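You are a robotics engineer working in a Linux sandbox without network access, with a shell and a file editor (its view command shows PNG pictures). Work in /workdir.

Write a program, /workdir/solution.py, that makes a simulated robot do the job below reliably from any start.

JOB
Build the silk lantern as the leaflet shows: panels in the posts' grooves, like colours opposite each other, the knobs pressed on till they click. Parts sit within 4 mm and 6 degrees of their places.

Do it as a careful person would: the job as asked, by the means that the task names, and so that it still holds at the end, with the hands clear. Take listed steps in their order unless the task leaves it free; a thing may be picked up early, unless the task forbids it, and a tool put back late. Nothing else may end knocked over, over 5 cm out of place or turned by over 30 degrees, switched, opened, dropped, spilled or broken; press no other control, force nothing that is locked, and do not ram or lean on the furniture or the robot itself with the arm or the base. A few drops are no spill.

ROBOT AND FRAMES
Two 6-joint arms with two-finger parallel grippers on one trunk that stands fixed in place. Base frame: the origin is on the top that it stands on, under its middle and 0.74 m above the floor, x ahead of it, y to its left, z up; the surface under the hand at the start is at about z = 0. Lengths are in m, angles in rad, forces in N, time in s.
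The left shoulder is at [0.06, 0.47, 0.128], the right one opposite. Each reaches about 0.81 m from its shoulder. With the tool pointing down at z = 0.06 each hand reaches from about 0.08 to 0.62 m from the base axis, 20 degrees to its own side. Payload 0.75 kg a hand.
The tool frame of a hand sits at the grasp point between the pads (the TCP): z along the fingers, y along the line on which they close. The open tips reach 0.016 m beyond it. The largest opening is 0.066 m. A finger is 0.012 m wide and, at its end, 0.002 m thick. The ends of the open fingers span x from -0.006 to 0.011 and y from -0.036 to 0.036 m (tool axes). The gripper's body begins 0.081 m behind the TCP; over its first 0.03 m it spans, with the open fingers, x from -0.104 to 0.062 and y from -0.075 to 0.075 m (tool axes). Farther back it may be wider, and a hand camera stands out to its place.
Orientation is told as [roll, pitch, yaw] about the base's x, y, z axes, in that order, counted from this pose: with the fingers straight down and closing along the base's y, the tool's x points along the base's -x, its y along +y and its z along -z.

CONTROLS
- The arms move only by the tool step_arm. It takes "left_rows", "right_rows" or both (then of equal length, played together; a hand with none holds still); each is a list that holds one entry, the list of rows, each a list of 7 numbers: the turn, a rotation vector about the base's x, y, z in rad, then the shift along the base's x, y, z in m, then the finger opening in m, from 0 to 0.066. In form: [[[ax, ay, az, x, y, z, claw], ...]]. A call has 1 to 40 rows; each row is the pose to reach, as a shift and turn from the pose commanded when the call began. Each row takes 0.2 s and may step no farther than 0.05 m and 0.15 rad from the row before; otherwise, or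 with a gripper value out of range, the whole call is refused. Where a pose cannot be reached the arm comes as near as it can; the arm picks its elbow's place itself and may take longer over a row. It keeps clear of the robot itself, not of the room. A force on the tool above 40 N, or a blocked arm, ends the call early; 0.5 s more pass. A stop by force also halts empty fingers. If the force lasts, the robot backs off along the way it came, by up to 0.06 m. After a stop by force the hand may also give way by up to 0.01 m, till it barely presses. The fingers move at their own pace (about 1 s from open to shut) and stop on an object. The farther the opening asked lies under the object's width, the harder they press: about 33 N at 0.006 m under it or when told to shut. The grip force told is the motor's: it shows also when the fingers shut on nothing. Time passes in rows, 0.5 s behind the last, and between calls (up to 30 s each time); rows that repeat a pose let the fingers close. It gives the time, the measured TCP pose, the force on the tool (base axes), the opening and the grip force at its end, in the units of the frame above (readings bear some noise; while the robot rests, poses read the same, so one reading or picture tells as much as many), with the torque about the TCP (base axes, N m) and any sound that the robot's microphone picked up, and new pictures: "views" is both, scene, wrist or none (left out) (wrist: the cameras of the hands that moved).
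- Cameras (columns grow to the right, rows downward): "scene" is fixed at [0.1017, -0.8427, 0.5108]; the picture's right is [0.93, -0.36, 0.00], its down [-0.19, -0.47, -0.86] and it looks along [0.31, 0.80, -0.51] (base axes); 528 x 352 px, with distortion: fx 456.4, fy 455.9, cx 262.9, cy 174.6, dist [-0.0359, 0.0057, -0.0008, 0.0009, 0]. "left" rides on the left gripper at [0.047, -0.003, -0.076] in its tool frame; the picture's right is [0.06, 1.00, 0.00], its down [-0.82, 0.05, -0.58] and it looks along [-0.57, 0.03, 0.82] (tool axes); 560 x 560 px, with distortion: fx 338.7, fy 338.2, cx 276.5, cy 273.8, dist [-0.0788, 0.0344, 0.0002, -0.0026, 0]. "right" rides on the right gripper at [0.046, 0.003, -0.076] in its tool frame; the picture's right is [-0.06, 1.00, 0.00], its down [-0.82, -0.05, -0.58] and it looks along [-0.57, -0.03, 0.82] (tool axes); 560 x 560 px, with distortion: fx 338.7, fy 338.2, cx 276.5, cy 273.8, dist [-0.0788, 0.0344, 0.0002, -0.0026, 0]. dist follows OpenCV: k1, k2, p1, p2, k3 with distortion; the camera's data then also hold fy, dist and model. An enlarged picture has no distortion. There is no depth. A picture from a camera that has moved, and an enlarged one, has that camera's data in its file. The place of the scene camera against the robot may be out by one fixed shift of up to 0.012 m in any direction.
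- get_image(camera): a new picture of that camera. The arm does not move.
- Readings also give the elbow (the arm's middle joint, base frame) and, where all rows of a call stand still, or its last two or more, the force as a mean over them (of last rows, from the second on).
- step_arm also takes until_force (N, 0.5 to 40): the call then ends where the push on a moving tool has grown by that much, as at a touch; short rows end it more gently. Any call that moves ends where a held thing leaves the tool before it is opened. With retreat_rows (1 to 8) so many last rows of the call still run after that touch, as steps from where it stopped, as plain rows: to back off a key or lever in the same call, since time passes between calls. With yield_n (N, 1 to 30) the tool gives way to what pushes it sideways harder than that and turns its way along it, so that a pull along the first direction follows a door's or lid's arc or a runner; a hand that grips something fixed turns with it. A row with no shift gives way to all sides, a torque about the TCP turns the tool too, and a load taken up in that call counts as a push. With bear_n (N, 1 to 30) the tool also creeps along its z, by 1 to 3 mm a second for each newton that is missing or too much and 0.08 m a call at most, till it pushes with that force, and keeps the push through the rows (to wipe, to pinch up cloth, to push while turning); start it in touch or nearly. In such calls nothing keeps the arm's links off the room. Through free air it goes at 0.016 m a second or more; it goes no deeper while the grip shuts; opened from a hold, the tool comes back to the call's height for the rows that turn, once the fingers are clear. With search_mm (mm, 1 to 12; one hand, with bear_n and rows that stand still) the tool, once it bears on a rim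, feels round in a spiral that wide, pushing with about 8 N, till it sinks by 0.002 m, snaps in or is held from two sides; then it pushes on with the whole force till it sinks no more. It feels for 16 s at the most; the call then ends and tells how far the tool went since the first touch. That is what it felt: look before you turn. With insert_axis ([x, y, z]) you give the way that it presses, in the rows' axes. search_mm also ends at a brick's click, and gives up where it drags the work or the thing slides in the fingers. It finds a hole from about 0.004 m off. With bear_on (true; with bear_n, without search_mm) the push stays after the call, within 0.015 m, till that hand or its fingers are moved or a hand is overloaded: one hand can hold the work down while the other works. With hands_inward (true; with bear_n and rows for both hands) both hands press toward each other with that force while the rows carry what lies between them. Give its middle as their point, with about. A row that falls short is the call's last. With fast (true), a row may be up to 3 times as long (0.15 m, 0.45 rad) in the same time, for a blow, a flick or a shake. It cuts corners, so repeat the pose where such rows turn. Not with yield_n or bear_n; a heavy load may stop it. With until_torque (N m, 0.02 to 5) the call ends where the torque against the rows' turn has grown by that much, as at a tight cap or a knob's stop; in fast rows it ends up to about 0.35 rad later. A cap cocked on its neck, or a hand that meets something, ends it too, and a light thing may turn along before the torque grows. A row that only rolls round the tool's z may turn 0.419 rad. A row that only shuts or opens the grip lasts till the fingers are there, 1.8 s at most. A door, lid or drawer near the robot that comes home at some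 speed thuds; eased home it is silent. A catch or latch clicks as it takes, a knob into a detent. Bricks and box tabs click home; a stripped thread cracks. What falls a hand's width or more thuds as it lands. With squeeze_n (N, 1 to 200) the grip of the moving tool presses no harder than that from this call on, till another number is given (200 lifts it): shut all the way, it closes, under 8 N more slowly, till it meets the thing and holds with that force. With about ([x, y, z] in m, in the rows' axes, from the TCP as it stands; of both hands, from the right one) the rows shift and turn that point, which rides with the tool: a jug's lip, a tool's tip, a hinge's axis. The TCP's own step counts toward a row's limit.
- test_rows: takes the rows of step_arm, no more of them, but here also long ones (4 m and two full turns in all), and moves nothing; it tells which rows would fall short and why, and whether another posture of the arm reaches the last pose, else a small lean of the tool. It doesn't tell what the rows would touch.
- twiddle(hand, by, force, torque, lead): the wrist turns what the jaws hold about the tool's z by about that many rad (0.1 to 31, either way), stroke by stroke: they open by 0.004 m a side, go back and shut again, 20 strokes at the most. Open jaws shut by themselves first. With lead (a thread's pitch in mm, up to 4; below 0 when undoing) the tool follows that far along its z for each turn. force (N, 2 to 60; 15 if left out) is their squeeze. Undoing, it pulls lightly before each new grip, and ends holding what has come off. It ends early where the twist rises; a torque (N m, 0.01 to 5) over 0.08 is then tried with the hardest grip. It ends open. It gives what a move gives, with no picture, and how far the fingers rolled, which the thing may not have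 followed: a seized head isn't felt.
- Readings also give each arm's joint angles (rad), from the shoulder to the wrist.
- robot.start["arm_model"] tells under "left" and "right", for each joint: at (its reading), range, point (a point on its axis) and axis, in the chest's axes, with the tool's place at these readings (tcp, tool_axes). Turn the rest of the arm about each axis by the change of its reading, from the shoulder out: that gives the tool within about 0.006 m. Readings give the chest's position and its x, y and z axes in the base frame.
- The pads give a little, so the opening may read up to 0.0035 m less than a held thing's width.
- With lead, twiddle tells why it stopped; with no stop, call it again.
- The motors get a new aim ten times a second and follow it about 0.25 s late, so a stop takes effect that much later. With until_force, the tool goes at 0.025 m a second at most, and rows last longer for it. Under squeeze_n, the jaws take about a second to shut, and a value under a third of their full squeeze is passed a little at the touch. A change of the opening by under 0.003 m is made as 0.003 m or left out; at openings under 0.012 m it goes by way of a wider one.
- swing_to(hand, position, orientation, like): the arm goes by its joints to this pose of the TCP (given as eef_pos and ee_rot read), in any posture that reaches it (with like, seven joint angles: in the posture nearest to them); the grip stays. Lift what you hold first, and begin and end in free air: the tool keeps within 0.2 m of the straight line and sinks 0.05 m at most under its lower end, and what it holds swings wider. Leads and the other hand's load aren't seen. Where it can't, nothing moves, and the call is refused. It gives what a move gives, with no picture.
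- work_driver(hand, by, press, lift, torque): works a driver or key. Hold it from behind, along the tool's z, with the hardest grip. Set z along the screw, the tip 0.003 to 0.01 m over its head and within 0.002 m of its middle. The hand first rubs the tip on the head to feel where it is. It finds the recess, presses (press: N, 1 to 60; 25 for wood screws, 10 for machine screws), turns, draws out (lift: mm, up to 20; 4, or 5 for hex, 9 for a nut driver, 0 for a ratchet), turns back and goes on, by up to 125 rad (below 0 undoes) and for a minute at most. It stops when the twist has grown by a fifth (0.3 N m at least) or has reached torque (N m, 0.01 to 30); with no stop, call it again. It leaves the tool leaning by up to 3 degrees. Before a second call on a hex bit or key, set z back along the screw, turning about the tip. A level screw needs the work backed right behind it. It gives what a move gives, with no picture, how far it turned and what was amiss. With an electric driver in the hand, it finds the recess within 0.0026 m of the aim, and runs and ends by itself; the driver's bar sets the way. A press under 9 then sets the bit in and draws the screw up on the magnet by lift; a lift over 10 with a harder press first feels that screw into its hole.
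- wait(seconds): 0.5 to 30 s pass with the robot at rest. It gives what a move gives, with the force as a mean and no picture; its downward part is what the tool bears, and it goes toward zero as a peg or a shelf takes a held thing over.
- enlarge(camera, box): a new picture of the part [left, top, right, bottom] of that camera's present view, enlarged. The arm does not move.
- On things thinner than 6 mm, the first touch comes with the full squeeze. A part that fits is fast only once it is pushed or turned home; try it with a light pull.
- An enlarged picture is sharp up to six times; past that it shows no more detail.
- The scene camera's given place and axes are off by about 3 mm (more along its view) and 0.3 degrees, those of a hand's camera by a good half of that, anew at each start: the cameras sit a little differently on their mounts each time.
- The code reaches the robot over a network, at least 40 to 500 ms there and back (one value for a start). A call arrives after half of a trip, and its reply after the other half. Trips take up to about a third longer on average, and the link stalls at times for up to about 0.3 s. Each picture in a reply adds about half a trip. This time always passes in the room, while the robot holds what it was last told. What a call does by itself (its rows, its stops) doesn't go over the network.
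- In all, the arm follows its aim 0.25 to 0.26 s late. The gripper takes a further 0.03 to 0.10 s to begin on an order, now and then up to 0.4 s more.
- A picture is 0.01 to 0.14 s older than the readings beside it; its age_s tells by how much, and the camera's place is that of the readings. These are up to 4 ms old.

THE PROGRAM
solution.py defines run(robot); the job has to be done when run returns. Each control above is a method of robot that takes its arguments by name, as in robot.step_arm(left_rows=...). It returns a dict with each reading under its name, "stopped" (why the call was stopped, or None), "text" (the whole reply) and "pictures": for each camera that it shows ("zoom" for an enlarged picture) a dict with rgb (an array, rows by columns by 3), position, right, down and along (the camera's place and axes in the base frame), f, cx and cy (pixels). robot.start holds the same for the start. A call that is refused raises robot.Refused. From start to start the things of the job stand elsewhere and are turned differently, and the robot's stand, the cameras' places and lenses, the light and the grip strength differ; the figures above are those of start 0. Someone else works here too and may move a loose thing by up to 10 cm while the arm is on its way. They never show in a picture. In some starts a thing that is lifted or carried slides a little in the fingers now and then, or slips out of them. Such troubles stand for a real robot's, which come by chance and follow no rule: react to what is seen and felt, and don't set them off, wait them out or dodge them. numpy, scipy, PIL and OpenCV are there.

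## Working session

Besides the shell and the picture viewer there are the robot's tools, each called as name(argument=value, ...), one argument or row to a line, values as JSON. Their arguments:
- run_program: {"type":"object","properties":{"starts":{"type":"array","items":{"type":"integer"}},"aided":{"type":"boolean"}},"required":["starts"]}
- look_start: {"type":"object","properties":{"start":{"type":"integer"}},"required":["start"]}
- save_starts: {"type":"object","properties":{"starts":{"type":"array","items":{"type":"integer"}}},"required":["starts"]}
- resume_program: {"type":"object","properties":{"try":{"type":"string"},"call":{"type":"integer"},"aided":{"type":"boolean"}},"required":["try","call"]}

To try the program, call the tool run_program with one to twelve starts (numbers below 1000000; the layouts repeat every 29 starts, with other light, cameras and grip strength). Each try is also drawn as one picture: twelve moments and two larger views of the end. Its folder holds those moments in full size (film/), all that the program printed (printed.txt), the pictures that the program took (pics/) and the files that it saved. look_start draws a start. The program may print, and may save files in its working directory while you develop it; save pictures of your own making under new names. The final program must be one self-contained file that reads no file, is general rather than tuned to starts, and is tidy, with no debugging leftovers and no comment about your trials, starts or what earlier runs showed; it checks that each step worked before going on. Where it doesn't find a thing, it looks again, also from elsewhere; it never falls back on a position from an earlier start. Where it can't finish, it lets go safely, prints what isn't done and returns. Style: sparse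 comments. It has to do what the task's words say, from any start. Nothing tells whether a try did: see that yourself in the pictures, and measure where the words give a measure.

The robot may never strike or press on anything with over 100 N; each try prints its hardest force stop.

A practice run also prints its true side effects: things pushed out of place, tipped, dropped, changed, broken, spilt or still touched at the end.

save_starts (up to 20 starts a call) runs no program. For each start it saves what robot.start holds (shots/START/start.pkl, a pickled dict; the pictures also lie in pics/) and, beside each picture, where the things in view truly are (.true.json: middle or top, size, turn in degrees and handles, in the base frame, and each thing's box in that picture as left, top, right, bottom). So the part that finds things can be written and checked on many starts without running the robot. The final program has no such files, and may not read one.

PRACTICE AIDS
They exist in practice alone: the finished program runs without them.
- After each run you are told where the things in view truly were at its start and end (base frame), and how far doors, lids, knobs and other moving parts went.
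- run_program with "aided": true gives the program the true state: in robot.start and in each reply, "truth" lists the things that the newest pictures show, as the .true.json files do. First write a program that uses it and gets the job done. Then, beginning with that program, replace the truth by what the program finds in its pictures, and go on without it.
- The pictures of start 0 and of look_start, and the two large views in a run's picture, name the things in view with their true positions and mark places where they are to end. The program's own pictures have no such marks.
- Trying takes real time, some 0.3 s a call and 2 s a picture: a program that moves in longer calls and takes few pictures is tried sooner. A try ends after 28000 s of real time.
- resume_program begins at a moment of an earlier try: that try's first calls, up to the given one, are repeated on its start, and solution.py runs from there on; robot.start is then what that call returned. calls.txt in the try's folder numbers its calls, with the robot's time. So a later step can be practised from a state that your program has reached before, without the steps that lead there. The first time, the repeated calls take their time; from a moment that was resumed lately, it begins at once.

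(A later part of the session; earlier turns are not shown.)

```bash
cd /workdir && cat src/p3_arm.py
```

```text
# ---------------------------------------------------------------- the arms

WIDE = 0.066
FAR = 0.05


def read_pose(reply, side):
    return pose(reply[side + '_eef_pos'], Rotation.from_euler('xyz', reply[side + '_ee_rot']).as_matrix() @ TOOL_DOWN)


def picture_pose(picture):
    U, _, V = np.linalg.svd(np.array([picture['right'], picture['down'], picture['along']], float).T)
    return pose(picture['position'], U @ V)


def gaps(shape, poses, others):
    """The distance, up to FAR, from a shape at each of these poses to the other (shape, pose) pairs."""
    gap = np.full(len(poses), FAR)
    for other, T in others:
        rel = inv(T) @ poses
        R, p = rel[:, :3, :3], rel[:, :3, 3]
        near = other.distance(R @ shape.middle + p) < shape.radius + FAR
        near[near] = shape.distance(((other.middle - p[near])[:, None] @ R[near])[:, 0]) < other.radius + FAR if near.any() else []
        if near.any():
            R, p = R[near], p[near, None]
            both = np.minimum(other.distance(shape.cloud @ R.transpose(0, 2, 1) + p).min(1),
                              shape.distance((other.cloud - p) @ R).min(1))
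            gap[near] = np.minimum(gap[near], both)
    return gap


class Arm:
    """Moves one arm by joint angles, leading each joint by as much as weight and friction hold it back."""

    STICK = np.array([2.8, 6.9, 4.8, 3.6, 3.5, 2.8]) * 1e-3
    DROOP = np.array([0, 20.0, 7.5, 8.5, 7.0, 0]) * 1e-3

    def __init__(self, robot, world, side):
        self.robot, self.world, self.side = robot, world, side
        self.chain = Chain(robot.start, side)
        self.command, self.in_step = read_pose(robot.start, side), False
        self.q = self.chain.solve(self.command)
        stand = Node(world, 'stand', None, pose(), spread(0.3, 2.5))
        self.tool = ToolNode(world, side, stand, self.chain, self.q)
        mount = inv(self.command) @ picture_pose(robot.start['pictures'][side])
        self.camera = Node(world, 'camera', self.tool, mount, spread(0.2, (1.8, 1.8, 3)))
        self.camera.table = []
        self.fingers = [Node(world, 'finger', self.tool, pose(), shape=finger_shape(s)) for s in (-1, 1)]
        self.palm = Node(world, 'palm', self.tool, pose(), shape=palm_shape())
        self.links = [Node(world, 'link', None, pose(), shape=plain_shape((-42, -45, -45), (42, 45, 300), BLACK)) for _ in 'ab']
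        self.learned, self.way = np.zeros((2, 6)), np.zeros(6)
        self.claw, self.held, self.sounds = WIDE, None, ''
        self.note(robot.start)

    def note(self, reply):
        self.reply = reply
        self.sounds += reply.get('heard') or ''
        q = self.chain.solve(read_pose(reply, self.side))
        self.world.joints_moved(self.tool, q)
        self.stand_at(q, reply[self.side + '_opening'])

    def stand_at(self, q, opening):
        self.q = self.tool.q = q
        self.opening = opening
        for sign, finger in zip((-1, 1), self.fingers):
            finger.T = pose(Y * sign * (opening + 1.5 * MM * (self.claw == 0)) / 2)
        for link, T in zip(self.links, self.link_poses(q)):
            link.T = T

    @contextlib.contextmanager
    def imagine(self, q, opening):
        before = self.q, self.opening
        self.stand_at(q, opening)
        try:
            yield
        finally:
            self.stand_at(*before)

    def link_poses(self, q):
        _, axes, points = self.chain.links(q)
        along = unit(points[2:4] - points[1:3])
        return [pose(p, np.c_[np.cross(axes[1], z), axes[1], z]) for p, z in zip(points[1:3], along)]

    def pose(self):
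        return self.tool.pose()

    def pads(self):
        """The middle of the pads, as a pose in the held part."""
        return inv(self.held.T) @ pose(Z * 6 * MM)

    def lead(self, q, way):
        droop = np.r_[0, self.tool.loads(q), 0] * self.DROOP
        learned = self.learned.mean(0) + way * (self.learned[1] - self.learned[0]) / 2
        return way * (self.STICK + 0.32 * np.abs(droop)) - droop + learned

    def resume(self):
        """Sets the commanded pose anew, since it is unknown at the start and after a stop."""
        T = self.chain.forward(self.q + self.lead(self.q, 0))
        angles = Rotation.from_matrix(T[:3, :3] @ TOOL_DOWN.T).as_euler('xyz')
        try:
            self.note(self.robot.swing_to(hand=self.side, position=T[:3, 3].tolist(), orientation=angles.tolist(),
                                          like=list(self.reply[self.side + '_joint angles'])))
        except self.robot.Refused:
            return
        self.command, self.in_step = T, not self.reply['stopped']

    def send(self, commands, **options):
        """Plays commanded joint angles, a row each. False if the call was stopped."""
        commands = self.spaced(commands)
        for first in range(0, len(commands), 40):
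            poses = [self.chain.forward(q) for q in commands[first:first + 40]]
            back = self.command[:3, :3].T
            rows = [np.r_[turn_of(T[:3, :3] @ back), T[:3, 3] - self.command[:3, 3], self.claw].tolist() for T in poses]
            self.note(self.robot.step_arm(**{self.side + '_rows': [rows]}, **options))
            self.command = poses[-1]
            cut_short = self.reply['stopped'] or 'out of reach' in self.reply['text']
            if cut_short:
                self.command, self.in_step = read_pose(self.reply, self.side), False
            self.check_grip()
            if cut_short:
                return False
        return True

    def check_grip(self):
        if self.held and (self.reply['stopped'] or self.reply[self.side + '_grip_force'] < 6):
            self.note(self.robot.wait(seconds=1.5))
        if self.held and self.opening < 1.5 * MM:
            part, self.held = self.held, None
            self.world.place(part, None, part.pose(), np.zeros(6))
            raise Astray(part, 'slipped out of the hand')

    def spaced(self, commands):
        """Adds rows wherever one would step too far."""
        out, last = [], self.chain.solve(self.command)
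        for q in commands:
            A, B = self.chain.forward(last), self.chain.forward(q)
            count = max(norm(B[:3, 3] - A[:3, 3]) / 0.042, norm(turn_of(inv(A) @ B)) / 0.13, np.abs(q - last).max() / 0.13, 1)
            out += list(np.linspace(last, q, int(np.ceil(count)) + 1)[1:])
            last = q
        return out

    def follow(self, path, step=0.03, learn=0.5, rest=0, **options):
        """Goes through the joint angles of path in rows of at most step (m), easing in and out."""
        if not self.in_step:
            self.resume()
        points = [self.q]
        for q in path:
            A, B = self.chain.forward(points[-1]), self.chain.forward(q)
            count = max(norm(B[:3, 3] - A[:3, 3]) / step, norm(q - points[-1]) / min(0.11, 8 * step), 1)
            leg = np.linspace(points[-1], q, int(np.ceil(count)) + 1)
            if step > 0.012 and np.abs(leg[1] - leg[0]).max() > 0.02 and len(path) < 8:
                leg = np.r_[leg[:1], [0.6 * leg[0] + 0.4 * leg[1]], leg[1:-1], q + np.outer((0.45, 0.15, 0), leg[-2] - q)]
            points += list(leg[1:])
        way, commands = self.way, []
        for before, q in zip(points, points[1:]):
            way = np.clip(way + (q - before) / 0.8e-3, -1, 1)
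            commands.append(q + self.lead(q, way))
        self.way = way
        arrived = self.send(commands + commands[-1:] * rest, **options)
        if arrived and self.in_step:
            miss = learn * np.clip(points[-1] - self.q, -0.012, 0.012) * np.abs(way)
            self.learned = np.clip(self.learned + miss * np.where(np.array([way < 0, way > 0]), 1, 0.3), -0.02, 0.02)
        return arrived

    def grip(self, claw, squeeze=200):
        if not self.in_step:
            self.resume()
        self.claw = claw
        self.note(self.robot.step_arm(**{self.side + '_rows': [[[0, 0, 0, 0, 0, 0, claw]] * 2]}, squeeze_n=squeeze))

    def straight(self, T, step=0.012, **options):
        """Moves the tool along a straight line, as far as it reaches."""
        A = self.pose()
        for share in (1, 0.8, 0.6, 0.4, 0.2):
            path = self.line(A, blend(A, T, share), -0.03)
            if path is not None:
                return self.follow(path[1:], step, **options) and share == 1
        return False

    def rise(self, height, step=0.012):
        return self.straight(shifted(self.pose(), Z * height), step, learn=0)

    def settle(self, T, points, within, tries=8):
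        """Comes down on the pose T until these points of the tool are near their places, seen from above.

        Each joint arrives the way that it will go on. It sticks and jumps, so this takes a few tries.
        """
        for count in range(tries):
            q = self.tool.joints_for(T)
            if self.chain.room(q) < -0.03:
                raise Trouble('a place is out of reach of the %s arm' % self.side)
            down = q - self.tool.joints_for(shifted(T, Z * 4 * MM))
            back = q - np.sign(down) * np.maximum(np.abs(down), 0.005)
            self.follow([back, back, q], step=0.0015, learn=0.6 if count == 0 else 0.3)
            miss = norm((apply(self.pose(), points) - apply(T, points))[:, :2]).max()
            if miss < within * (1 + 0.12 * count):
                break
        return miss

    def look(self):
        self.view = View(self.robot.get_image(camera=self.side)['pictures'][self.side], self.camera).balance(self.world)
        return self.view

    def zoom(self, points, least=110):
        """An enlarged picture round these points, or None if they are out of view."""
        seen = apply(inv(self.camera.pose()), points)
        pixels = self.view.pixels(seen)
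        pixels = pixels[self.view.inside(pixels, 0) & (seen[:, 2] > 0)]
        if not len(pixels):
            return None
        size = np.clip(np.ptp(pixels, axis=0).max() + 30, least, self.view.size.min())
        corner = np.clip((pixels.min(0) + pixels.max(0) - size) / 2, 0, self.view.size - size)
        box = [int(v) for v in (*corner, *(corner + size))]
        view = View(self.robot.enlarge(camera=self.side, box=box)['pictures']['zoom'], self.camera)
        return view.balance(self.world)

    # ------------------------------------------------------------ free paths

    def hand(self, T, opening):
        """The (shape, pose) of the fingers and the palm, with the tool at T."""
        return [(f.shape, T @ pose(Y * sign * opening / 2)) for f, sign in zip(self.fingers, (-1, 1))] + [(self.palm.shape, T)]

    def clearance(self, qs, ignore=(), opening=None, load=None, floor=0.0):
        """How far the arm is from everything at each of these joint angles. load is (body, its pose in the tool)."""
        if load is None and self.held and self.held not in ignore:
            load = self.held, self.held.T
        tools = np.array([self.tool.pose_at(q) for q in qs])
        links = np.array([self.link_poses(q) for q in qs])
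        hand = self.hand(tools, self.opening if opening is None else opening)
        parts = [(*piece, extra) for piece, extra in zip(hand, (0, 0, 6 * MM))] + [(self.links[1].shape, links[:, 1], 10 * MM)]
        if load:
            parts.append((load[0].shape, tools @ load[1], 0))
        others = [(b.shape, b.pose()) for b in self.world.bodies()
                  if not (b.within(self.tool) or b in self.links or b in ignore or (load and b is load[0]))]
        others += self.world.keep_out.values()
        gap = np.full(len(qs), FAR)
        for shape, poses, extra in parts:
            lowest = (poses[:, 2, :3] @ shape.cloud.T).min(1) + poses[:, 2, 3]
            gap = np.minimum(gap, np.minimum(gaps(shape, poses, others), lowest - floor) - extra)
        return gap

    def route(self, goal, margin=0.022):
        """A joint path to the goal that keeps clear of things, and high where it can."""
        ends = np.array([self.q, goal])
        for floor in (0.07, 0.03, 0.0):
            if (self.clearance(ends, floor=floor) >= np.minimum(self.clearance(ends), margin)).all():
                break
        end_gaps = self.clearance(ends, floor=floor)

        def free(a, b):
            qs = np.linspace(a, b, int(norm(a - b) / 0.035) + 2)
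            away = np.maximum(norm(qs[:, None] - ends) - 0.15, 0)
            need = np.minimum((end_gaps - 1.5 * MM + 0.04 * away).min(1), margin)
            return all((self.clearance(qs[k::4], floor=floor) >= need[k::4]).all() for k in (2, 0, 1, 3) if k < len(qs))

        if free(*ends):
            return [goal]
        trees = [[[self.q]], [[goal]]]
        for count in range(600):
            mine, other = trees[count % 2], trees[1 - count % 2]
            if count < 40 or RNG.random() < 0.3:
                T = self.chain.forward(mine[RNG.integers(len(mine))][-1])
                q = self.chain.solve(shifted(T, RNG.normal(size=3) * 0.03 + Z * RNG.uniform(0, 0.15)))
            else:
                q = ends[0] + RNG.random() * (ends[1] - ends[0]) + RNG.normal(size=6) * 0.4
            q = np.clip(q, self.chain.low + 0.06, self.chain.high - 0.06)
            branch = min(mine, key=lambda path: norm(path[-1] - q))
            q = branch[-1] + (q - branch[-1]) * min(1, 0.6 / (norm(q - branch[-1]) + 1e-9))
            if not free(branch[-1], q):
                continue
            mine.append(branch + [q])
            rest = min(other, key=lambda path: norm(path[-1] - q))
            if free(q, rest[-1]):
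                path = (mine[-1] + rest[::-1])[::1 if count % 2 == 0 else -1]
                short = path[:1]
                while len(path) > 1:
                    k = next(k for k in range(len(path) - 1, 0, -1) if k == 1 or free(path[0], path[k]))
                    path = path[k:]
                    short.append(path[0])
                return short[1:]
        raise Trouble('no free way for the %s arm' % self.side)

    def travel(self, goal):
        if goal is None:
            raise Trouble('a place is out of reach of the %s arm' % self.side)
        for _ in range(3):
            if self.follow(self.route(goal), learn=0.25):
                return
            self.rise(0.02)
        raise Trouble('the %s arm is held up' % self.side)

    def strain(self, T):
        """How awkward a pose is for the arm; infinite where it is out of reach."""
        true = self.chain.solve(inv(self.tool.parent.pose()) @ T)
        q = true - self.tool.T[:6]
        room = np.minimum(q - self.chain.low, self.chain.high - q)
        if room.min() < 0.035:
            return np.inf
        return np.exp(-room / (0.1, 0.1, 0.15, 0.1, 0.08, 0.15)).sum() + 0.1 * q[3] ** 2 + 0.02 * q[5] ** 2

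    def line(self, A, B, margin=0.0):
        """Joint angles along a straight line of the tool, or None where it is out of reach."""
        count = int(max(norm(B[:3, 3] - A[:3, 3]) / 0.015, norm(turn_of(inv(A) @ B)) / 0.1)) + 1
        qs = [self.tool.joints_for(blend(A, B, t), margin) for t in np.linspace(0, 1, count + 1)]
        if any(q is None for q in qs) or np.abs(np.diff(qs, axis=0)).max() > 0.5:
            return None
        return qs

    def viewpoint(self, target, distance, way=-Z, within=30 * DEG, floor=0.07, ignore=()):
        """Joint angles from which the camera sees the target along about this way."""
        aim = self.camera.T[:3, :3] @ unit([0, -0.2, 1])
        out = target - self.chain.shoulder
        found = []
        for lean, side, roll, scale in RNG.uniform((-1.4, -0.5, -2.9, 0.88), (0.3, 0.5, 2.9, 1.12), (900, 4)):
            R = rot_z(np.arctan2(out[1], out[0])) @ rot_y(lean) @ rot_x(side) @ rot_z(roll) @ TOOL_DOWN
            off = np.arccos(np.clip(R @ aim @ unit(way), -1, 1))
            if off < within:
                q = self.tool.joints_for(pose(target - R @ (aim * distance * scale + self.camera.T[:3, 3]), R), 0.1)
                if q is not None:
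                    found.append((2 * off + 0.35 * norm(q - self.q) + 2 * abs(scale - 1), q))
        for _, q in sorted(found, key=lambda pair: pair[0])[:60]:
            if self.clearance([q], floor=floor)[0] > 0.03 and self.sees(q, target, ignore):
                return q
        return None

    def sees(self, q, target, ignore):
        camera = self.tool.pose_at(q) @ self.camera.T
        others = [b for b in self.world.bodies() if not (b.within(self.tool) or b in self.links or b in ignore)]
        ray = apply(inv(camera), target)
        return cast(others, camera, ray[None] / ray[2])[0][0] > ray[2] - 0.015
```

```bash
cd /workdir && cat src/p4_scene.py
```

```text
# ---------------------------------------------------------------- what is where

HALF = np.arange(0, 180, 4) * DEG
ON_TABLE = spread((0.01, 0.01, 3), (4, 4, 0.05))
IN_STAND = {'post': spread((0.3, 0.3, 1), (0.6, 0.6, 0.2)), 'panel': spread((1.8, 0.2, 0.3), (0.7, 2.5, 0.2))}
IN_HOLDER = [pose(c * 0.03 / PITCH + Z * STAND_FLOOR) for c in CORNERS]
COUNTS = {'base': 1, 'candle': 1, 'holder': 1, 'panel': 4, 'frame': 1, 'knob': 4}

# The ways that a thing rests on the table: its pose, the heights of its telling cuts, the turns to try.
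TURNED, ANY_WAY = np.arange(-44, 45, 4) * DEG, np.arange(0, 360, 8) * DEG
RESTS = {
    'base': [(pose(), [0.027], TURNED)],
    'frame': [(pose(), [0.009], TURNED)],
    'holder': [(pose(), [0.09, 0.135, 0.156], TURNED)],
    'rack': [(pose(), [0.07, 0.1, 0.118], TURNED)],
    'candle': [(pose(), [0.025, 0.043, 0.054], [0]), (pose((-0.022, 0, 0.019), rot_y(90 * DEG)), [0.019, 0.03], ANY_WAY)],
    'knob': [(pose(), [0.018], [0]), (pose((-0.012, 0, 0.0082), rot_y(81.6 * DEG)), [0.011], ANY_WAY)],
    'post': [(pose(), [0.05, 0.09, 0.135], TURNED), (pose((-0.068, 0, 0.01), rot_y(90 * DEG)), [0.017], ANY_WAY)],
    'panel': [(pose((0, 0.057, 0.0025), rot_x(90 * DEG)), [0.0025], ANY_WAY)],
}


def leaflet_shape():
    s = Shape()
    s.solid([(x, y, z) for y in (-215, 215) for x, z in ((-3, 0), (125, 270), (200, 270), (200, 0))], WAX)
    return s.done()


def leaflet_pattern():
    """Bare table before its foot and beside it, paper behind."""
    x, y = np.meshgrid(*[np.arange(-100, 101) * CELL / MM] * 2)
    before = (x > -25) & (x < -3) & (np.abs(y) < 205)
    behind = (x > 2) & (x < 16) & (np.abs(y) < 205)
    beside = (x > 2) & (x < 16) & (np.abs(np.abs(y) - 232) < 12)
    kernel = (behind / behind.sum() - 0.8 * before / before.sum() - 0.2 * beside / beside.sum()).astype(np.float32)
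    return [(WAX, 0.0, kernel), (TABLE, 0.0, -kernel)]


def groove_turn(world, views, T):
    """The quarter turn that lays the grooves of a post at T where its faces show dark middles, and whether that is sure."""
    votes, counts = np.zeros(4), np.full(4, 15)
    for view, k in itertools.product(views, range(4)):
        F = inv(view.pose()) @ T @ pose(R=rot_z(k * np.pi / 2))
        eye = inv(F)[:3, 3] - X * 0.01
        if eye[0] < max(0.02, 0.4 * abs(eye[1])):
            continue
        points = apply(F, np.array([(10, y, z) for z in range(30, 135, 5) for y in (-6.6, 0, 6.6)]) * MM)
        pixels = view.pixels(points)
        depth = cast(world.bodies(), view.pose(), points / points[:, 2:], 0.3 * MM)[0]
        good = ((depth > points[:, 2] - 2 * MM) & view.inside(pixels)).reshape(-1, 3).all(1)
        light = pick_up(view.tones, pixels[None])[0, :, 0].reshape(-1, 3)[good]
        votes[k] += (np.clip(np.minimum(light[:, 0], light[:, 2]) - light[:, 1], -0.1, 0.4) - 0.1).sum()
        counts[k] += good.sum()
    fits = np.array([np.roll([1, 1, -1, -1], k) @ (votes / counts) for k in range(4)])
    return pose(R=rot_z(fits.argmax() * np.pi / 2)), np.diff(np.sort(fits))[-1] > 0.15


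class Scene:
    """Finds the parts and keeps track of them."""

    def __init__(self, robot):
        self.robot, self.world = robot, World()
        self.right, self.left = Arm(robot, self.world, 'right'), Arm(robot, self.world, 'left')
        self.shapes = {'base': base_shape(), 'candle': candle_shape(), 'post': post_shape(), 'frame': frame_shape(),
                       'knob': knob_shape(), **{colour: panel_shape(colour) for colour in (PINK, TEAL, SILK)}}
        self.shapes['plain post'] = post_shape(())
        self.shapes['holder'] = compound([(self.shapes['plain post'], T) for T in IN_HOLDER])
        self.parts, self.views, self.base = [], [], None
        for name, low, high in (('unseen', (100, -650, 0), (800, 800, 172)), ('back', (560, -650, 0), (900, 800, 265)),
                                ('other work', (150, 290, 0), (800, 800, 60)), ('other stand', (450, 270, 0), (800, 800, 170)),
                                ('other leaflet', (560, 250, 0), (800, 800, 270)), ('pole', (-150, -45, 0), (42, 45, 600))):
            self.world.keep_out[name] = plain_shape(low, high, BLACK), pose()
        for arm in (self.right, self.left):
            self.world.keep_out[arm.side] = plain_shape((-90, -75, -128), (75, 75, 30), BLACK), pose(arm.chain.shoulder)

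    def all(self, name):
        return [part for part in self.parts if part.name == name]

    def add(self, name, T, sigma=ON_TABLE, kind=None, parent=None):
        self.parts.append(Node(self.world, name, parent, T, sigma, self.shapes[kind or name]))
        return self.parts[-1]

    def refit(self, views, parts):
        """Fits parts to earlier views, one after the other."""
        found = []
        for view in views:
            tool, now = view.camera.parent, view.camera.parent.q
            self.world.joints_moved(tool, view.q)
            found += fit(self.world, [view], parts).values()
            self.world.joints_moved(tool, now)
        return np.array(found)

    def take_in(self, view):
        """Uses one more view of the survey; the base is the first thing to be looked for."""
        self.views.append(view)
        if self.base is None:
            score, T = Plan([view]).search(pattern([(self.shapes['base'], pose())], [0.027]), TURNED, 1)[0]
            if score < 0.75:
                return
            self.base = self.add('base', T, spread((0.01, 0.01, 4), (25, 25, 0.05)))
            self.refit(self.views[::-1], [self.base])
        else:
            fit(self.world, [view], self.parts)

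    def find_parts(self, panels):
        """Looks through the views so far for what is still missing."""
        plan, shapes, keep_out = Plan(self.views), self.shapes, self.world.keep_out
        score, T = plan.search(leaflet_pattern(), np.arange(-24, 25, 3) * DEG, 1)[0]
        if score > 0.5:
            keep_out['back'] = leaflet_shape(), T
            plan.bar(*keep_out['back'])
        for name, least in (('frame', 0.6), ('candle', 0.42), ('knob', 0.5), ('holder', 0.42)):
            _, heights, yaws = RESTS[name][0]
            for score, T in plan.search(pattern([(shapes[name], pose())], heights), yaws, 6, 0.02):
                if score > least and len(self.all(name)) < COUNTS[name] and self.vacant(T, 0.02):
                    self.add(name, T)
        if panels and not self.all('panel'):
            self.find_panels(plan)
        self.parts.sort(key=lambda part: -part.shape.radius)
        self.refit(self.views, self.parts)

    def vacant(self, T, room):
        return all(norm((part.pose() - T)[:2, 3]) > room for part in self.parts)

    def find_panels(self, plan):
        parts = [(self.shapes[SILK], pose(Z * STAND_FLOOR))]
        cuts = pattern(parts, [0.07, 0.1, 0.118], WOOD) + pattern(parts, [0.1], SILK)
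        first = plan.search(cuts, HALF, 1)[0][1]
        row = [(score, T) for score, T in plan.search(cuts, yaw_of(first) + np.arange(-2, 3, 2) * DEG, 12, 0.028)
               if score > 0.25 and abs((inv(first) @ T)[0, 3]) < 0.015 and norm((T - first)[:2, 3]) < 0.16][:4]
        offsets = np.sort([(inv(first) @ T)[:3, 3] for _, T in row], axis=0)
        if len(row) < 4 or np.abs(np.diff(offsets[:, 1]) - 0.046).max() > 0.014:
            return
        T = first @ pose((np.median(offsets[:, 0]), offsets[:, 1].mean(), 0))
        rack = Node(self.world, 'rack', None, T, ON_TABLE, plain_shape((-58, -90, 0), (58, 90, 28), PINE))
        panels = [self.add('panel', pose((0, y, STAND_FLOOR)), IN_STAND['panel'], SILK, rack)
                  for y in offsets[:, 1] - offsets[:, 1].mean()]
        self.refit(self.views, panels)
        for panel, colour in zip(sorted(panels, key=self.pinkness), (TEAL, TEAL, PINK, PINK)):
            panel.shape = self.shapes[colour]

    def pinkness(self, panel):
        sums = {}
        for colour in (PINK, TEAL):
            panel.shape = self.shapes[colour]
            sums[colour] = np.array([colour_match(self.world, view, panel) for view in self.views])
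        return np.average(sums[PINK][:, 0] - sums[TEAL][:, 0], weights=sums[PINK][:, 1] + 1)

    def track(self, views, parts, doubts, about=None, good=1.55, by_colour=True):
        """Fits parts, with ever wider doubt about the first, until they fit well.

        Gives how well (up to 2), or None if they are out of sight.
        """
        world, results = self.world, []
        saved = world.snapshot()
        for sigma in doubts:
            world.restore(saved)
            world.doubt(parts[0], sigma, about)
            shares, marks = self.refit(views, parts).T
            colours, areas = np.array([colour_match(world, view, parts[0]) for view in views]).T
            seen = marks.sum() > 5 and areas.sum() > 60
            score = shares @ marks / (marks.sum() + 0.1)
            score += colours @ areas / (areas.sum() + 1) if by_colour else score
            results.append((seen * score - 0.04 * len(results), seen, world.snapshot()))
            say('   track', parts[0].name, shares, marks.astype(int), colours, areas.astype(int))
            if results[-1][0] > good or not results[0][1]:
                break
        score, seen, state = max(results, key=lambda result: result[0])
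        world.restore(state if score > 1.0 else saved)
        return score if seen else None

    def peek(self, arm, target, distance, way=-Z, within=45 * DEG, ignore=()):
        """Takes the camera to where it sees the target, and gives its view; None if there is no such place."""
        q = arm.viewpoint(np.array(target), distance, way, within, ignore=ignore)
        if q is None:
            return None
        arm.travel(q)
        return arm.look()

    def park(self, arm):
        q = arm.chain.solve(pose(arm.chain.shoulder + (0.24, 0, 0.17), TOOL_DOWN))
        if norm(q - arm.q) > 0.05:
            arm.travel(q)

    def survey(self):
        right, left = self.right, self.left
        for arm in (left, right):
            arm.resume()
            arm.rise(max(0.005, 0.26 - arm.pose()[2, 3]))
        self.park(left)
        for jitter in (0, 0.05, 0.08):
            for arm, targets in ((right, ((0.3, -0.22), (0.2, -0.2), (0.24, -0.45), (0.42, -0.48), (0.58, -0.44), (0.5, -0.22),
                                          (0.42, -0.02), (0.22, 0.0))), (left, ((0.27, -0.02), (0.33, -0.12), (0.3, 0.12), (0.45, 0.08)))):
                for number, target in enumerate(targets):
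                    view = self.peek(arm, np.r_[target + RNG.normal(size=2) * jitter, 0.03], 0.4)
                    if view:
                        if number < 2 and not jitter:
                            fit(self.world, [view], arm.fingers)
                        self.take_in(view)
                self.park(arm)
                self.find_parts(panels=arm is left)
            missing = [name for name, count in COUNTS.items() if len(self.all(name)) < count]
            if not missing:
                break
        else:
            raise Trouble('not found: ' + ', '.join(missing))
        del self.world.keep_out['unseen']
        holder = self.all('holder')[0]
        turns = self.find_grooves(holder, IN_HOLDER, self.views)
        self.parts.remove(holder)
        holder.shape = plain_shape((-50, -50, 0), (50, 50, 28), PINE)
        for T, turn in zip(IN_HOLDER, turns):
            self.add('post', T @ turn, IN_STAND['post'], parent=holder)

    def find_grooves(self, body, posts, earlier=()):
        """Looks from near at the posts that stand at these poses in a body. Gives the quarter turn of each."""
        right, middle, views = self.right, body.pose()[:3, 3], []
        ways = [body.pose()[:3, :3] @ unit(c) for c in CORNERS]
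        for way in sorted(ways, key=lambda way: way @ (right.chain.shoulder - middle)):
            view = self.peek(right, middle + Z * 0.1, 0.24, unit(way * 0.6 - Z), 20 * DEG, [body])
            if view:
                self.track([view], [body], [ON_TABLE * 0.5, ON_TABLE * 2])
                views.append(view)
            turns, sure = zip(*(groove_turn(self.world, [*views, *earlier], body.pose() @ T) for T in posts))
            if all(sure) and len(views) > 1:
                break
        return turns

    # ------------------------------------------------------------ lost things

    def seek(self, thing, homes):
        """Looks in ever wider circles for a thing that has fallen or was moved. homes are (parent, pose) to try first."""
        near, views = apply(thing.pose(), thing.shape.middle)[:2], []
        for radius, count in ((0.03, 2), (0.11, 4), (0.24, 6)):
            for angle in RNG.uniform(0, 7) + np.arange(count) * 2 * np.pi / count:
                x, y = np.clip(near + radius * rot_z(angle)[:2, 0], (0.12, -0.58), (0.53, 0.18))
                arm, other = (self.left, self.right) if y > 0 and not self.right.held else (self.right, self.left)
                self.park(other)
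                way = unit(np.r_[(x, y) - arm.chain.shoulder[:2], -1] - 0.35 * rot_z(angle)[:, 0])
                views.append(self.peek(arm, (x, y, 0.03), 0.3, way, ignore=[thing]))
            self.park(self.left)
            if self.recognise(thing, homes, [view for view in views if view]):
                return
        raise Trouble('cannot find the ' + thing.name)

    def guesses(self, node, views):
        """Poses on the table at which a node, with the parts on it, would explain what nothing else does."""
        bodies = [part for part in self.parts if part.within(node)]
        for view in views:
            view.hide([body for body in view.bodies if not body.within(node)])
        plan = Plan(views)
        plan.bar(*self.world.keep_out['back'])
        for rest, heights, yaws in RESTS[node.name]:
            cuts = pattern([(body.shape, rest @ inv(node.pose()) @ body.pose()) for body in bodies], heights)
            for score, T in plan.search(cuts, yaw_of(node.pose()) + np.array(yaws), 2):
                say('   guess', node.name, score, T[:2, 3] * 1000, tilt_of(rest))
                for k in range((4 if yaws is ANY_WAY else 1) * (score > 0.25)):
                    yield T @ pose(R=rot_z(k * np.pi / 2)) @ rest

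    def recognise(self, thing, homes, views):
        """Puts a lost thing, or the stand that it is in, where it fits the views best. False if it fits nowhere."""
        world = self.world
        trials = [(thing, parent, T, spread((tilt, tilt, 2), (3, 3, tilt)), 0.25 - 0.03 * tilt)
                  for parent, T in homes for tilt in (0.7, 3, 8)]
        for node, favour in ((thing, 0), (thing.parent, 0.15)):
            if node and views:
                trials += [(node, None, T, spread((0.01, 0.01, 8), (6, 6, 0.05)), favour) for T in self.guesses(node, views)
                           if node is thing or norm((T - node.pose())[:2, 3]) > 0.01]
        saved = world.snapshot()
        results = [(1.25, saved)]
        for node, parent, T, sigma, favour in trials:
            world.restore(saved)
            world.place(node, parent, T, np.zeros(6))
            if node.name == 'post' and parent is None:
                node.shape = self.shapes['plain post']
            middle = apply(node.pose(), node.shape.middle)
            best = sorted(views, key=lambda view: -unit(apply(inv(view.pose()), middle))[2])[:3]
            world.doubt(node, sigma, node.level())
            score = best and self.track(best, [part for part in self.parts if part.within(node)], [np.zeros(6)])
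            if score and score > 1.25:
                results.append((score + favour, world.snapshot()))
        score, state = max(results, key=lambda result: result[0])
        world.restore(state)
        say('note', 'found', thing.name, score, thing.pose()[:3, 3] * 1000, tilt_of(thing.pose()) / DEG)
        return state is not saved
```

```bash
cd /workdir && cat src/p5_grasps.py
```

```text
# ---------------------------------------------------------------- grips and seats

class Kind:
    """How one kind of part is held and seated. Lengths are given in mm."""

    def __init__(self, width, open_by, squeeze, lift, entry, within, probe, feet, turns, sights):
        self.probe, self.sights = probe * MM, [np.array(points) * MM for points in sights]
        self.width, self.open, self.squeeze, self.lift = width * MM, min(WIDE, (width + open_by) * MM), squeeze, lift * MM
        self.entry, self.within, self.feet, self.turns = entry, within * MM, np.array(feet) * MM, turns


POST_TOP = SOCKET_FLOOR + POST_WOOD
PIN_TOP = SOCKET_FLOOR + POST_TIP
KINDS = {
    'candle': Kind(38, 24, 20, 35, BASE_TOP, 0.5, 6, [(0, 0, 0)], 24, [square(22, 0)]),
    'post': Kind(20, 16, 30, 36, BASE_TOP, 0.45, 5.5, square(10, 0), 1, [square(16, 0)]),
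    'panel': Kind(5, 22, 30, 40, POST_TOP, 0.4, 4.2, [(-48, 0, 0), (48, 0, 0)], 2, [square(16, 0, (-54, 0)), square(16, 0, (54, 0))]),
    'frame': Kind(28, 24, 200, 35, PIN_TOP, 0.7, 10, square(54, 0), 4, []),
    'knob': Kind(22, 20, 30, 30, PIN_TOP, 0.6, 6, [(0, 0, 0)], 24, [square(16, 0)]),
}


def grasp(point, yaw, lean, overlap):
    """The tool's pose in a part, with the fingertips overlap beyond the point. Lengths in mm.

    At yaw 0 the camera is on the part's -x side; a lean above 0 tips the hand away from that side.
    """
    R = rot_z(yaw) @ rot_y(lean * DEG) @ TOOL_DOWN
    return pose((rot_z(yaw) @ point - R @ (2.5, 0, 16 - overlap)) * MM, R)


def grasps(name):
    """The ways to hold a part for seating it, each with a cost."""
    turns = {'post': 4}.get(name, KINDS[name].turns)
    for k, lean in itertools.product(range(turns), (0, -8, 8, -15, 15, -23, 23, -32, 32, -42, 42, -52, 52)):
        yaw, cost, steep = 2 * np.pi * k / turns, (lean / 20) ** 2, abs(lean) > 40
        if name == 'candle':
            yield grasp((0, 0, 37), yaw, lean, 9), 0.5 * cost
        elif name == 'post':
            yield grasp((0, 0, 123), yaw, lean, 6 if steep else 12), cost
        elif name == 'knob':
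            yield grasp((0, 0, 18), yaw, lean, 5 if steep else 7), 0.5 * cost
        elif name == 'panel':
            if abs(lean) <= 15:
                yield grasp((-33 if lean > 10 else -27, 0, 109.5), yaw, lean, 11), cost * 2
        else:
            for side, (x, extra) in itertools.product((-54, 54), ((-22, 0), (-5, 0.5))):
                yield grasp((x, side, 7), yaw, lean, 4.5), cost + extra


def side_grasps():
    """The ways to hold a panel by a side bar, which leave its top to the other hand."""
    for yaw, lean, z in itertools.product((0, np.pi), (10, 22, 35, 45, 55, 65, 78), (55, 75, 100)):
        for sign in (-1, 1):
            if (lean < 30) == (z > 90):
                yield grasp((43.5 * sign, 0, z), yaw, lean * sign, 14), 0.1 * (z < 70)


class Seat:
    """A place in the lantern. It follows the posts that it hangs on."""

    def __init__(self, base, name, T, posts=()):
        self.base, self.name, self.T, self.posts = base, name, T, posts
        self.part = self.opposite = None
        self.turns = [pose(R=rot_z(a)) for a in np.linspace(0, 2 * np.pi, KINDS[name].turns, endpoint=False)]

    def supports(self):
        return [seat.part for seat in self.posts]

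    def pose(self, depth=0.0):
        """The posts give way to a part that is well inside."""
        T = self.base.pose() @ self.T
        if not self.posts or depth > 0.02:
            return T
        height = KINDS[self.name].entry - SOCKET_FLOOR
        tops = apply(inv(T), [apply(seat.part.pose(), Z * height) for seat in self.posts])[:, :2]
        meant = apply(inv(self.T), [seat.T[:3, 3] for seat in self.posts])[:, :2]
        twist = np.sum(meant[:, 0] * tops[:, 1] - meant[:, 1] * tops[:, 0]) / (np.sum(meant ** 2) + 1e-6)
        return T @ pose(np.r_[tops.mean(0), 0], rot_z(twist))

    def depth(self):
        return KINDS[self.name].entry - self.T[2, 3]

    def holds(self, part):
        """Whether a part is measured to sit in this place."""
        off = inv(self.base.pose() @ self.T) @ part.pose()
        turned = tilt_of(off) if len(self.turns) > 4 else min(norm(turn_of(off @ turn)) for turn in self.turns)
        return norm(off[:3, 3]) < 3.5 * MM and turned < 5 * DEG


class Spot:
    """A bare place on the table."""

    turns = [pose(R=rot_z(k * np.pi / 4)) for k in range(8)]

    def __init__(self, T):
        self.T = T

    def pose(self):
        return self.T

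    def depth(self):
        return 0.01


def lantern_seats(base):
    turns = [rot_z(k * np.pi / 2) for k in range(4)]
    posts = [Seat(base, 'post', pose(c + Z * SOCKET_FLOOR, R)) for c, R in zip(CORNERS, turns)]
    panels = [Seat(base, 'panel', pose(R @ (0, -PITCH, BASE_TOP), R), (posts[k], posts[k - 3])) for k, R in enumerate(turns)]
    for k, seat in enumerate(panels):
        seat.opposite = panels[k - 2]
    knobs = [Seat(base, 'knob', pose(c + Z * (POST_TOP + FRAME_H)), (post,)) for c, post in zip(CORNERS, posts)]
    return [Seat(base, 'candle', pose(Z * SOCKET_FLOOR)), *posts, *panels, Seat(base, 'frame', pose(Z * POST_TOP), posts), *knobs]


class Reach:
    """Judges upright strokes of a hand, remembering what it has worked out."""

    def __init__(self, arm, ignore=()):
        self.arm, self.ignore, self.strains, self.frees = arm, ignore, {}, {}

    def strain(self, T, height):
        key = (T.round(3) + 0.0).tobytes(), height
        if key not in self.strains:
            low = self.arm.strain(T)
            self.strains[key] = max(low, self.arm.strain(shifted(T, Z * height))) if low < np.inf else low
        return self.strains[key]

    def free(self, T, height, opening, part, need=3 * MM):
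        key = (T.round(3) + 0.0).tobytes(), height
        if key not in self.frees:
            qs = self.arm.line(T, shifted(T, Z * height))
            self.frees[key] = qs is not None and self.arm.clearance(qs, [part, *self.ignore], opening, floor=-3 * MM).min() > need
        return self.frees[key]

    def can_take(self, part, T, limit):
        """Whether a part at T could be picked up at a cost under the limit."""
        kind = KINDS[part.name]
        return any(cost < limit and cost + self.strain(T @ G, kind.lift) < limit and self.free(T @ G, kind.lift, kind.open, part)
                   for G, cost in grasps(part.name))


def placings(reach, G, seats):
    """For a grasp: (strain, seat, turn of the part in it, the tool's pose there), for each way that is in reach."""
    for seat, T in seats:
        for turn in seat.turns:
            tool = T @ turn @ G
            strain = reach.strain(tool, seat.depth() + HOVER)
            if strain < np.inf:
                yield strain, seat, turn, tool


HOVER = 0.03


def plans(arm, part, seats, T=None, limit=np.inf):
    """Each (grasp, seat, turn) that takes a part from T to a seat, best first; without T, from anywhere."""
    kind, reach, options, given = KINDS[part.name], Reach(arm), [], set()
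    seats = [(seat, seat.pose()) for seat in seats]
    for G, cost in [(inv(part.T), 0)] if arm.held is part else grasps(part.name):
        if T is not None:
            cost += reach.strain(T @ G, kind.lift)
        if cost < limit:
            options += [(cost + strain, G, *rest) for strain, *rest in placings(reach, G, seats)]
    for cost, G, seat, turn, tool in sorted(options, key=lambda option: option[0]):
        if cost < limit and id(G) not in given and (T is None or reach.free(T @ G, kind.lift, kind.open, part)) \
                and reach.free(tool, seat.depth() + HOVER, kind.width + 10 * MM, part, 1.5 * MM):
            given.add(id(G))
            yield G, seat, turn


def meeting(giver, taker, part, options):
    """Where one hand can hold a panel out to the other: (the giver's grasp, its joint angles there, the taker's plan)."""
    kind, mine, yours = KINDS['panel'], Reach(giver), Reach(taker)
    places = [pose((x, y, z), rot_z(yaw * DEG)) for x, y, z, yaw in
              itertools.product((0.2, 0.27, 0.34), (-0.09, -0.04, 0.02, 0.08), (0.06, 0.11, 0.16), range(0, 360, 20))]
    sides = [(side, cost + mine.strain(part.pose() @ side, kind.lift)) for side, cost in side_grasps()]
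    sides = [(side, cost) for side, cost in sides if cost < np.inf and mine.free(part.pose() @ side, kind.lift, kind.open, part)]
    if giver.held is part:
        sides = [(inv(part.T), 0)]
    for G, seat, turn in options:
        stroke = np.array([shifted(G, Z * z) for z in (0, 0.03, 0.06)])
        apart = [(side, cost) for side, cost in sides if
                 min(gaps(shape, stroke @ T, giver.hand(side, kind.open)).min() for shape, T in taker.hand(pose(), kind.open)) > 0.022]
        pairs = [(cost + yours.strain(H @ G, 0.045) + mine.strain(H @ side, 0.0), side, H)
                 for side, cost in apart for H in places if yours.strain(H @ G, 0.045) < np.inf]
        for cost, side, H in sorted(pairs, key=lambda pair: pair[0]):
            if cost > 4 or not yours.free(H @ G, 0.06, kind.open, part, 0.016):
                continue
            q = giver.tool.joints_for(H @ side, 0.03)
            if q is not None and giver.clearance([q], load=(part, inv(side)), floor=0.03)[0] > 0.03:
                with giver.imagine(q, kind.width):
                    if Reach(taker).free(H @ G, 0.06, kind.open, part, 0.014):
                        return side, q, (G, seat, turn)
    return None


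def hardest_panel(arm, seats, shift):
    """The strain of the worst panel seat, were the base shifted."""
    reach = Reach(arm)
    return max(min(cost + reach.strain(shifted(seat.pose(1.0) @ G, shift), seat.depth() + HOVER) for G, cost in grasps('panel'))
               for seat in seats if seat.name == 'panel')
```

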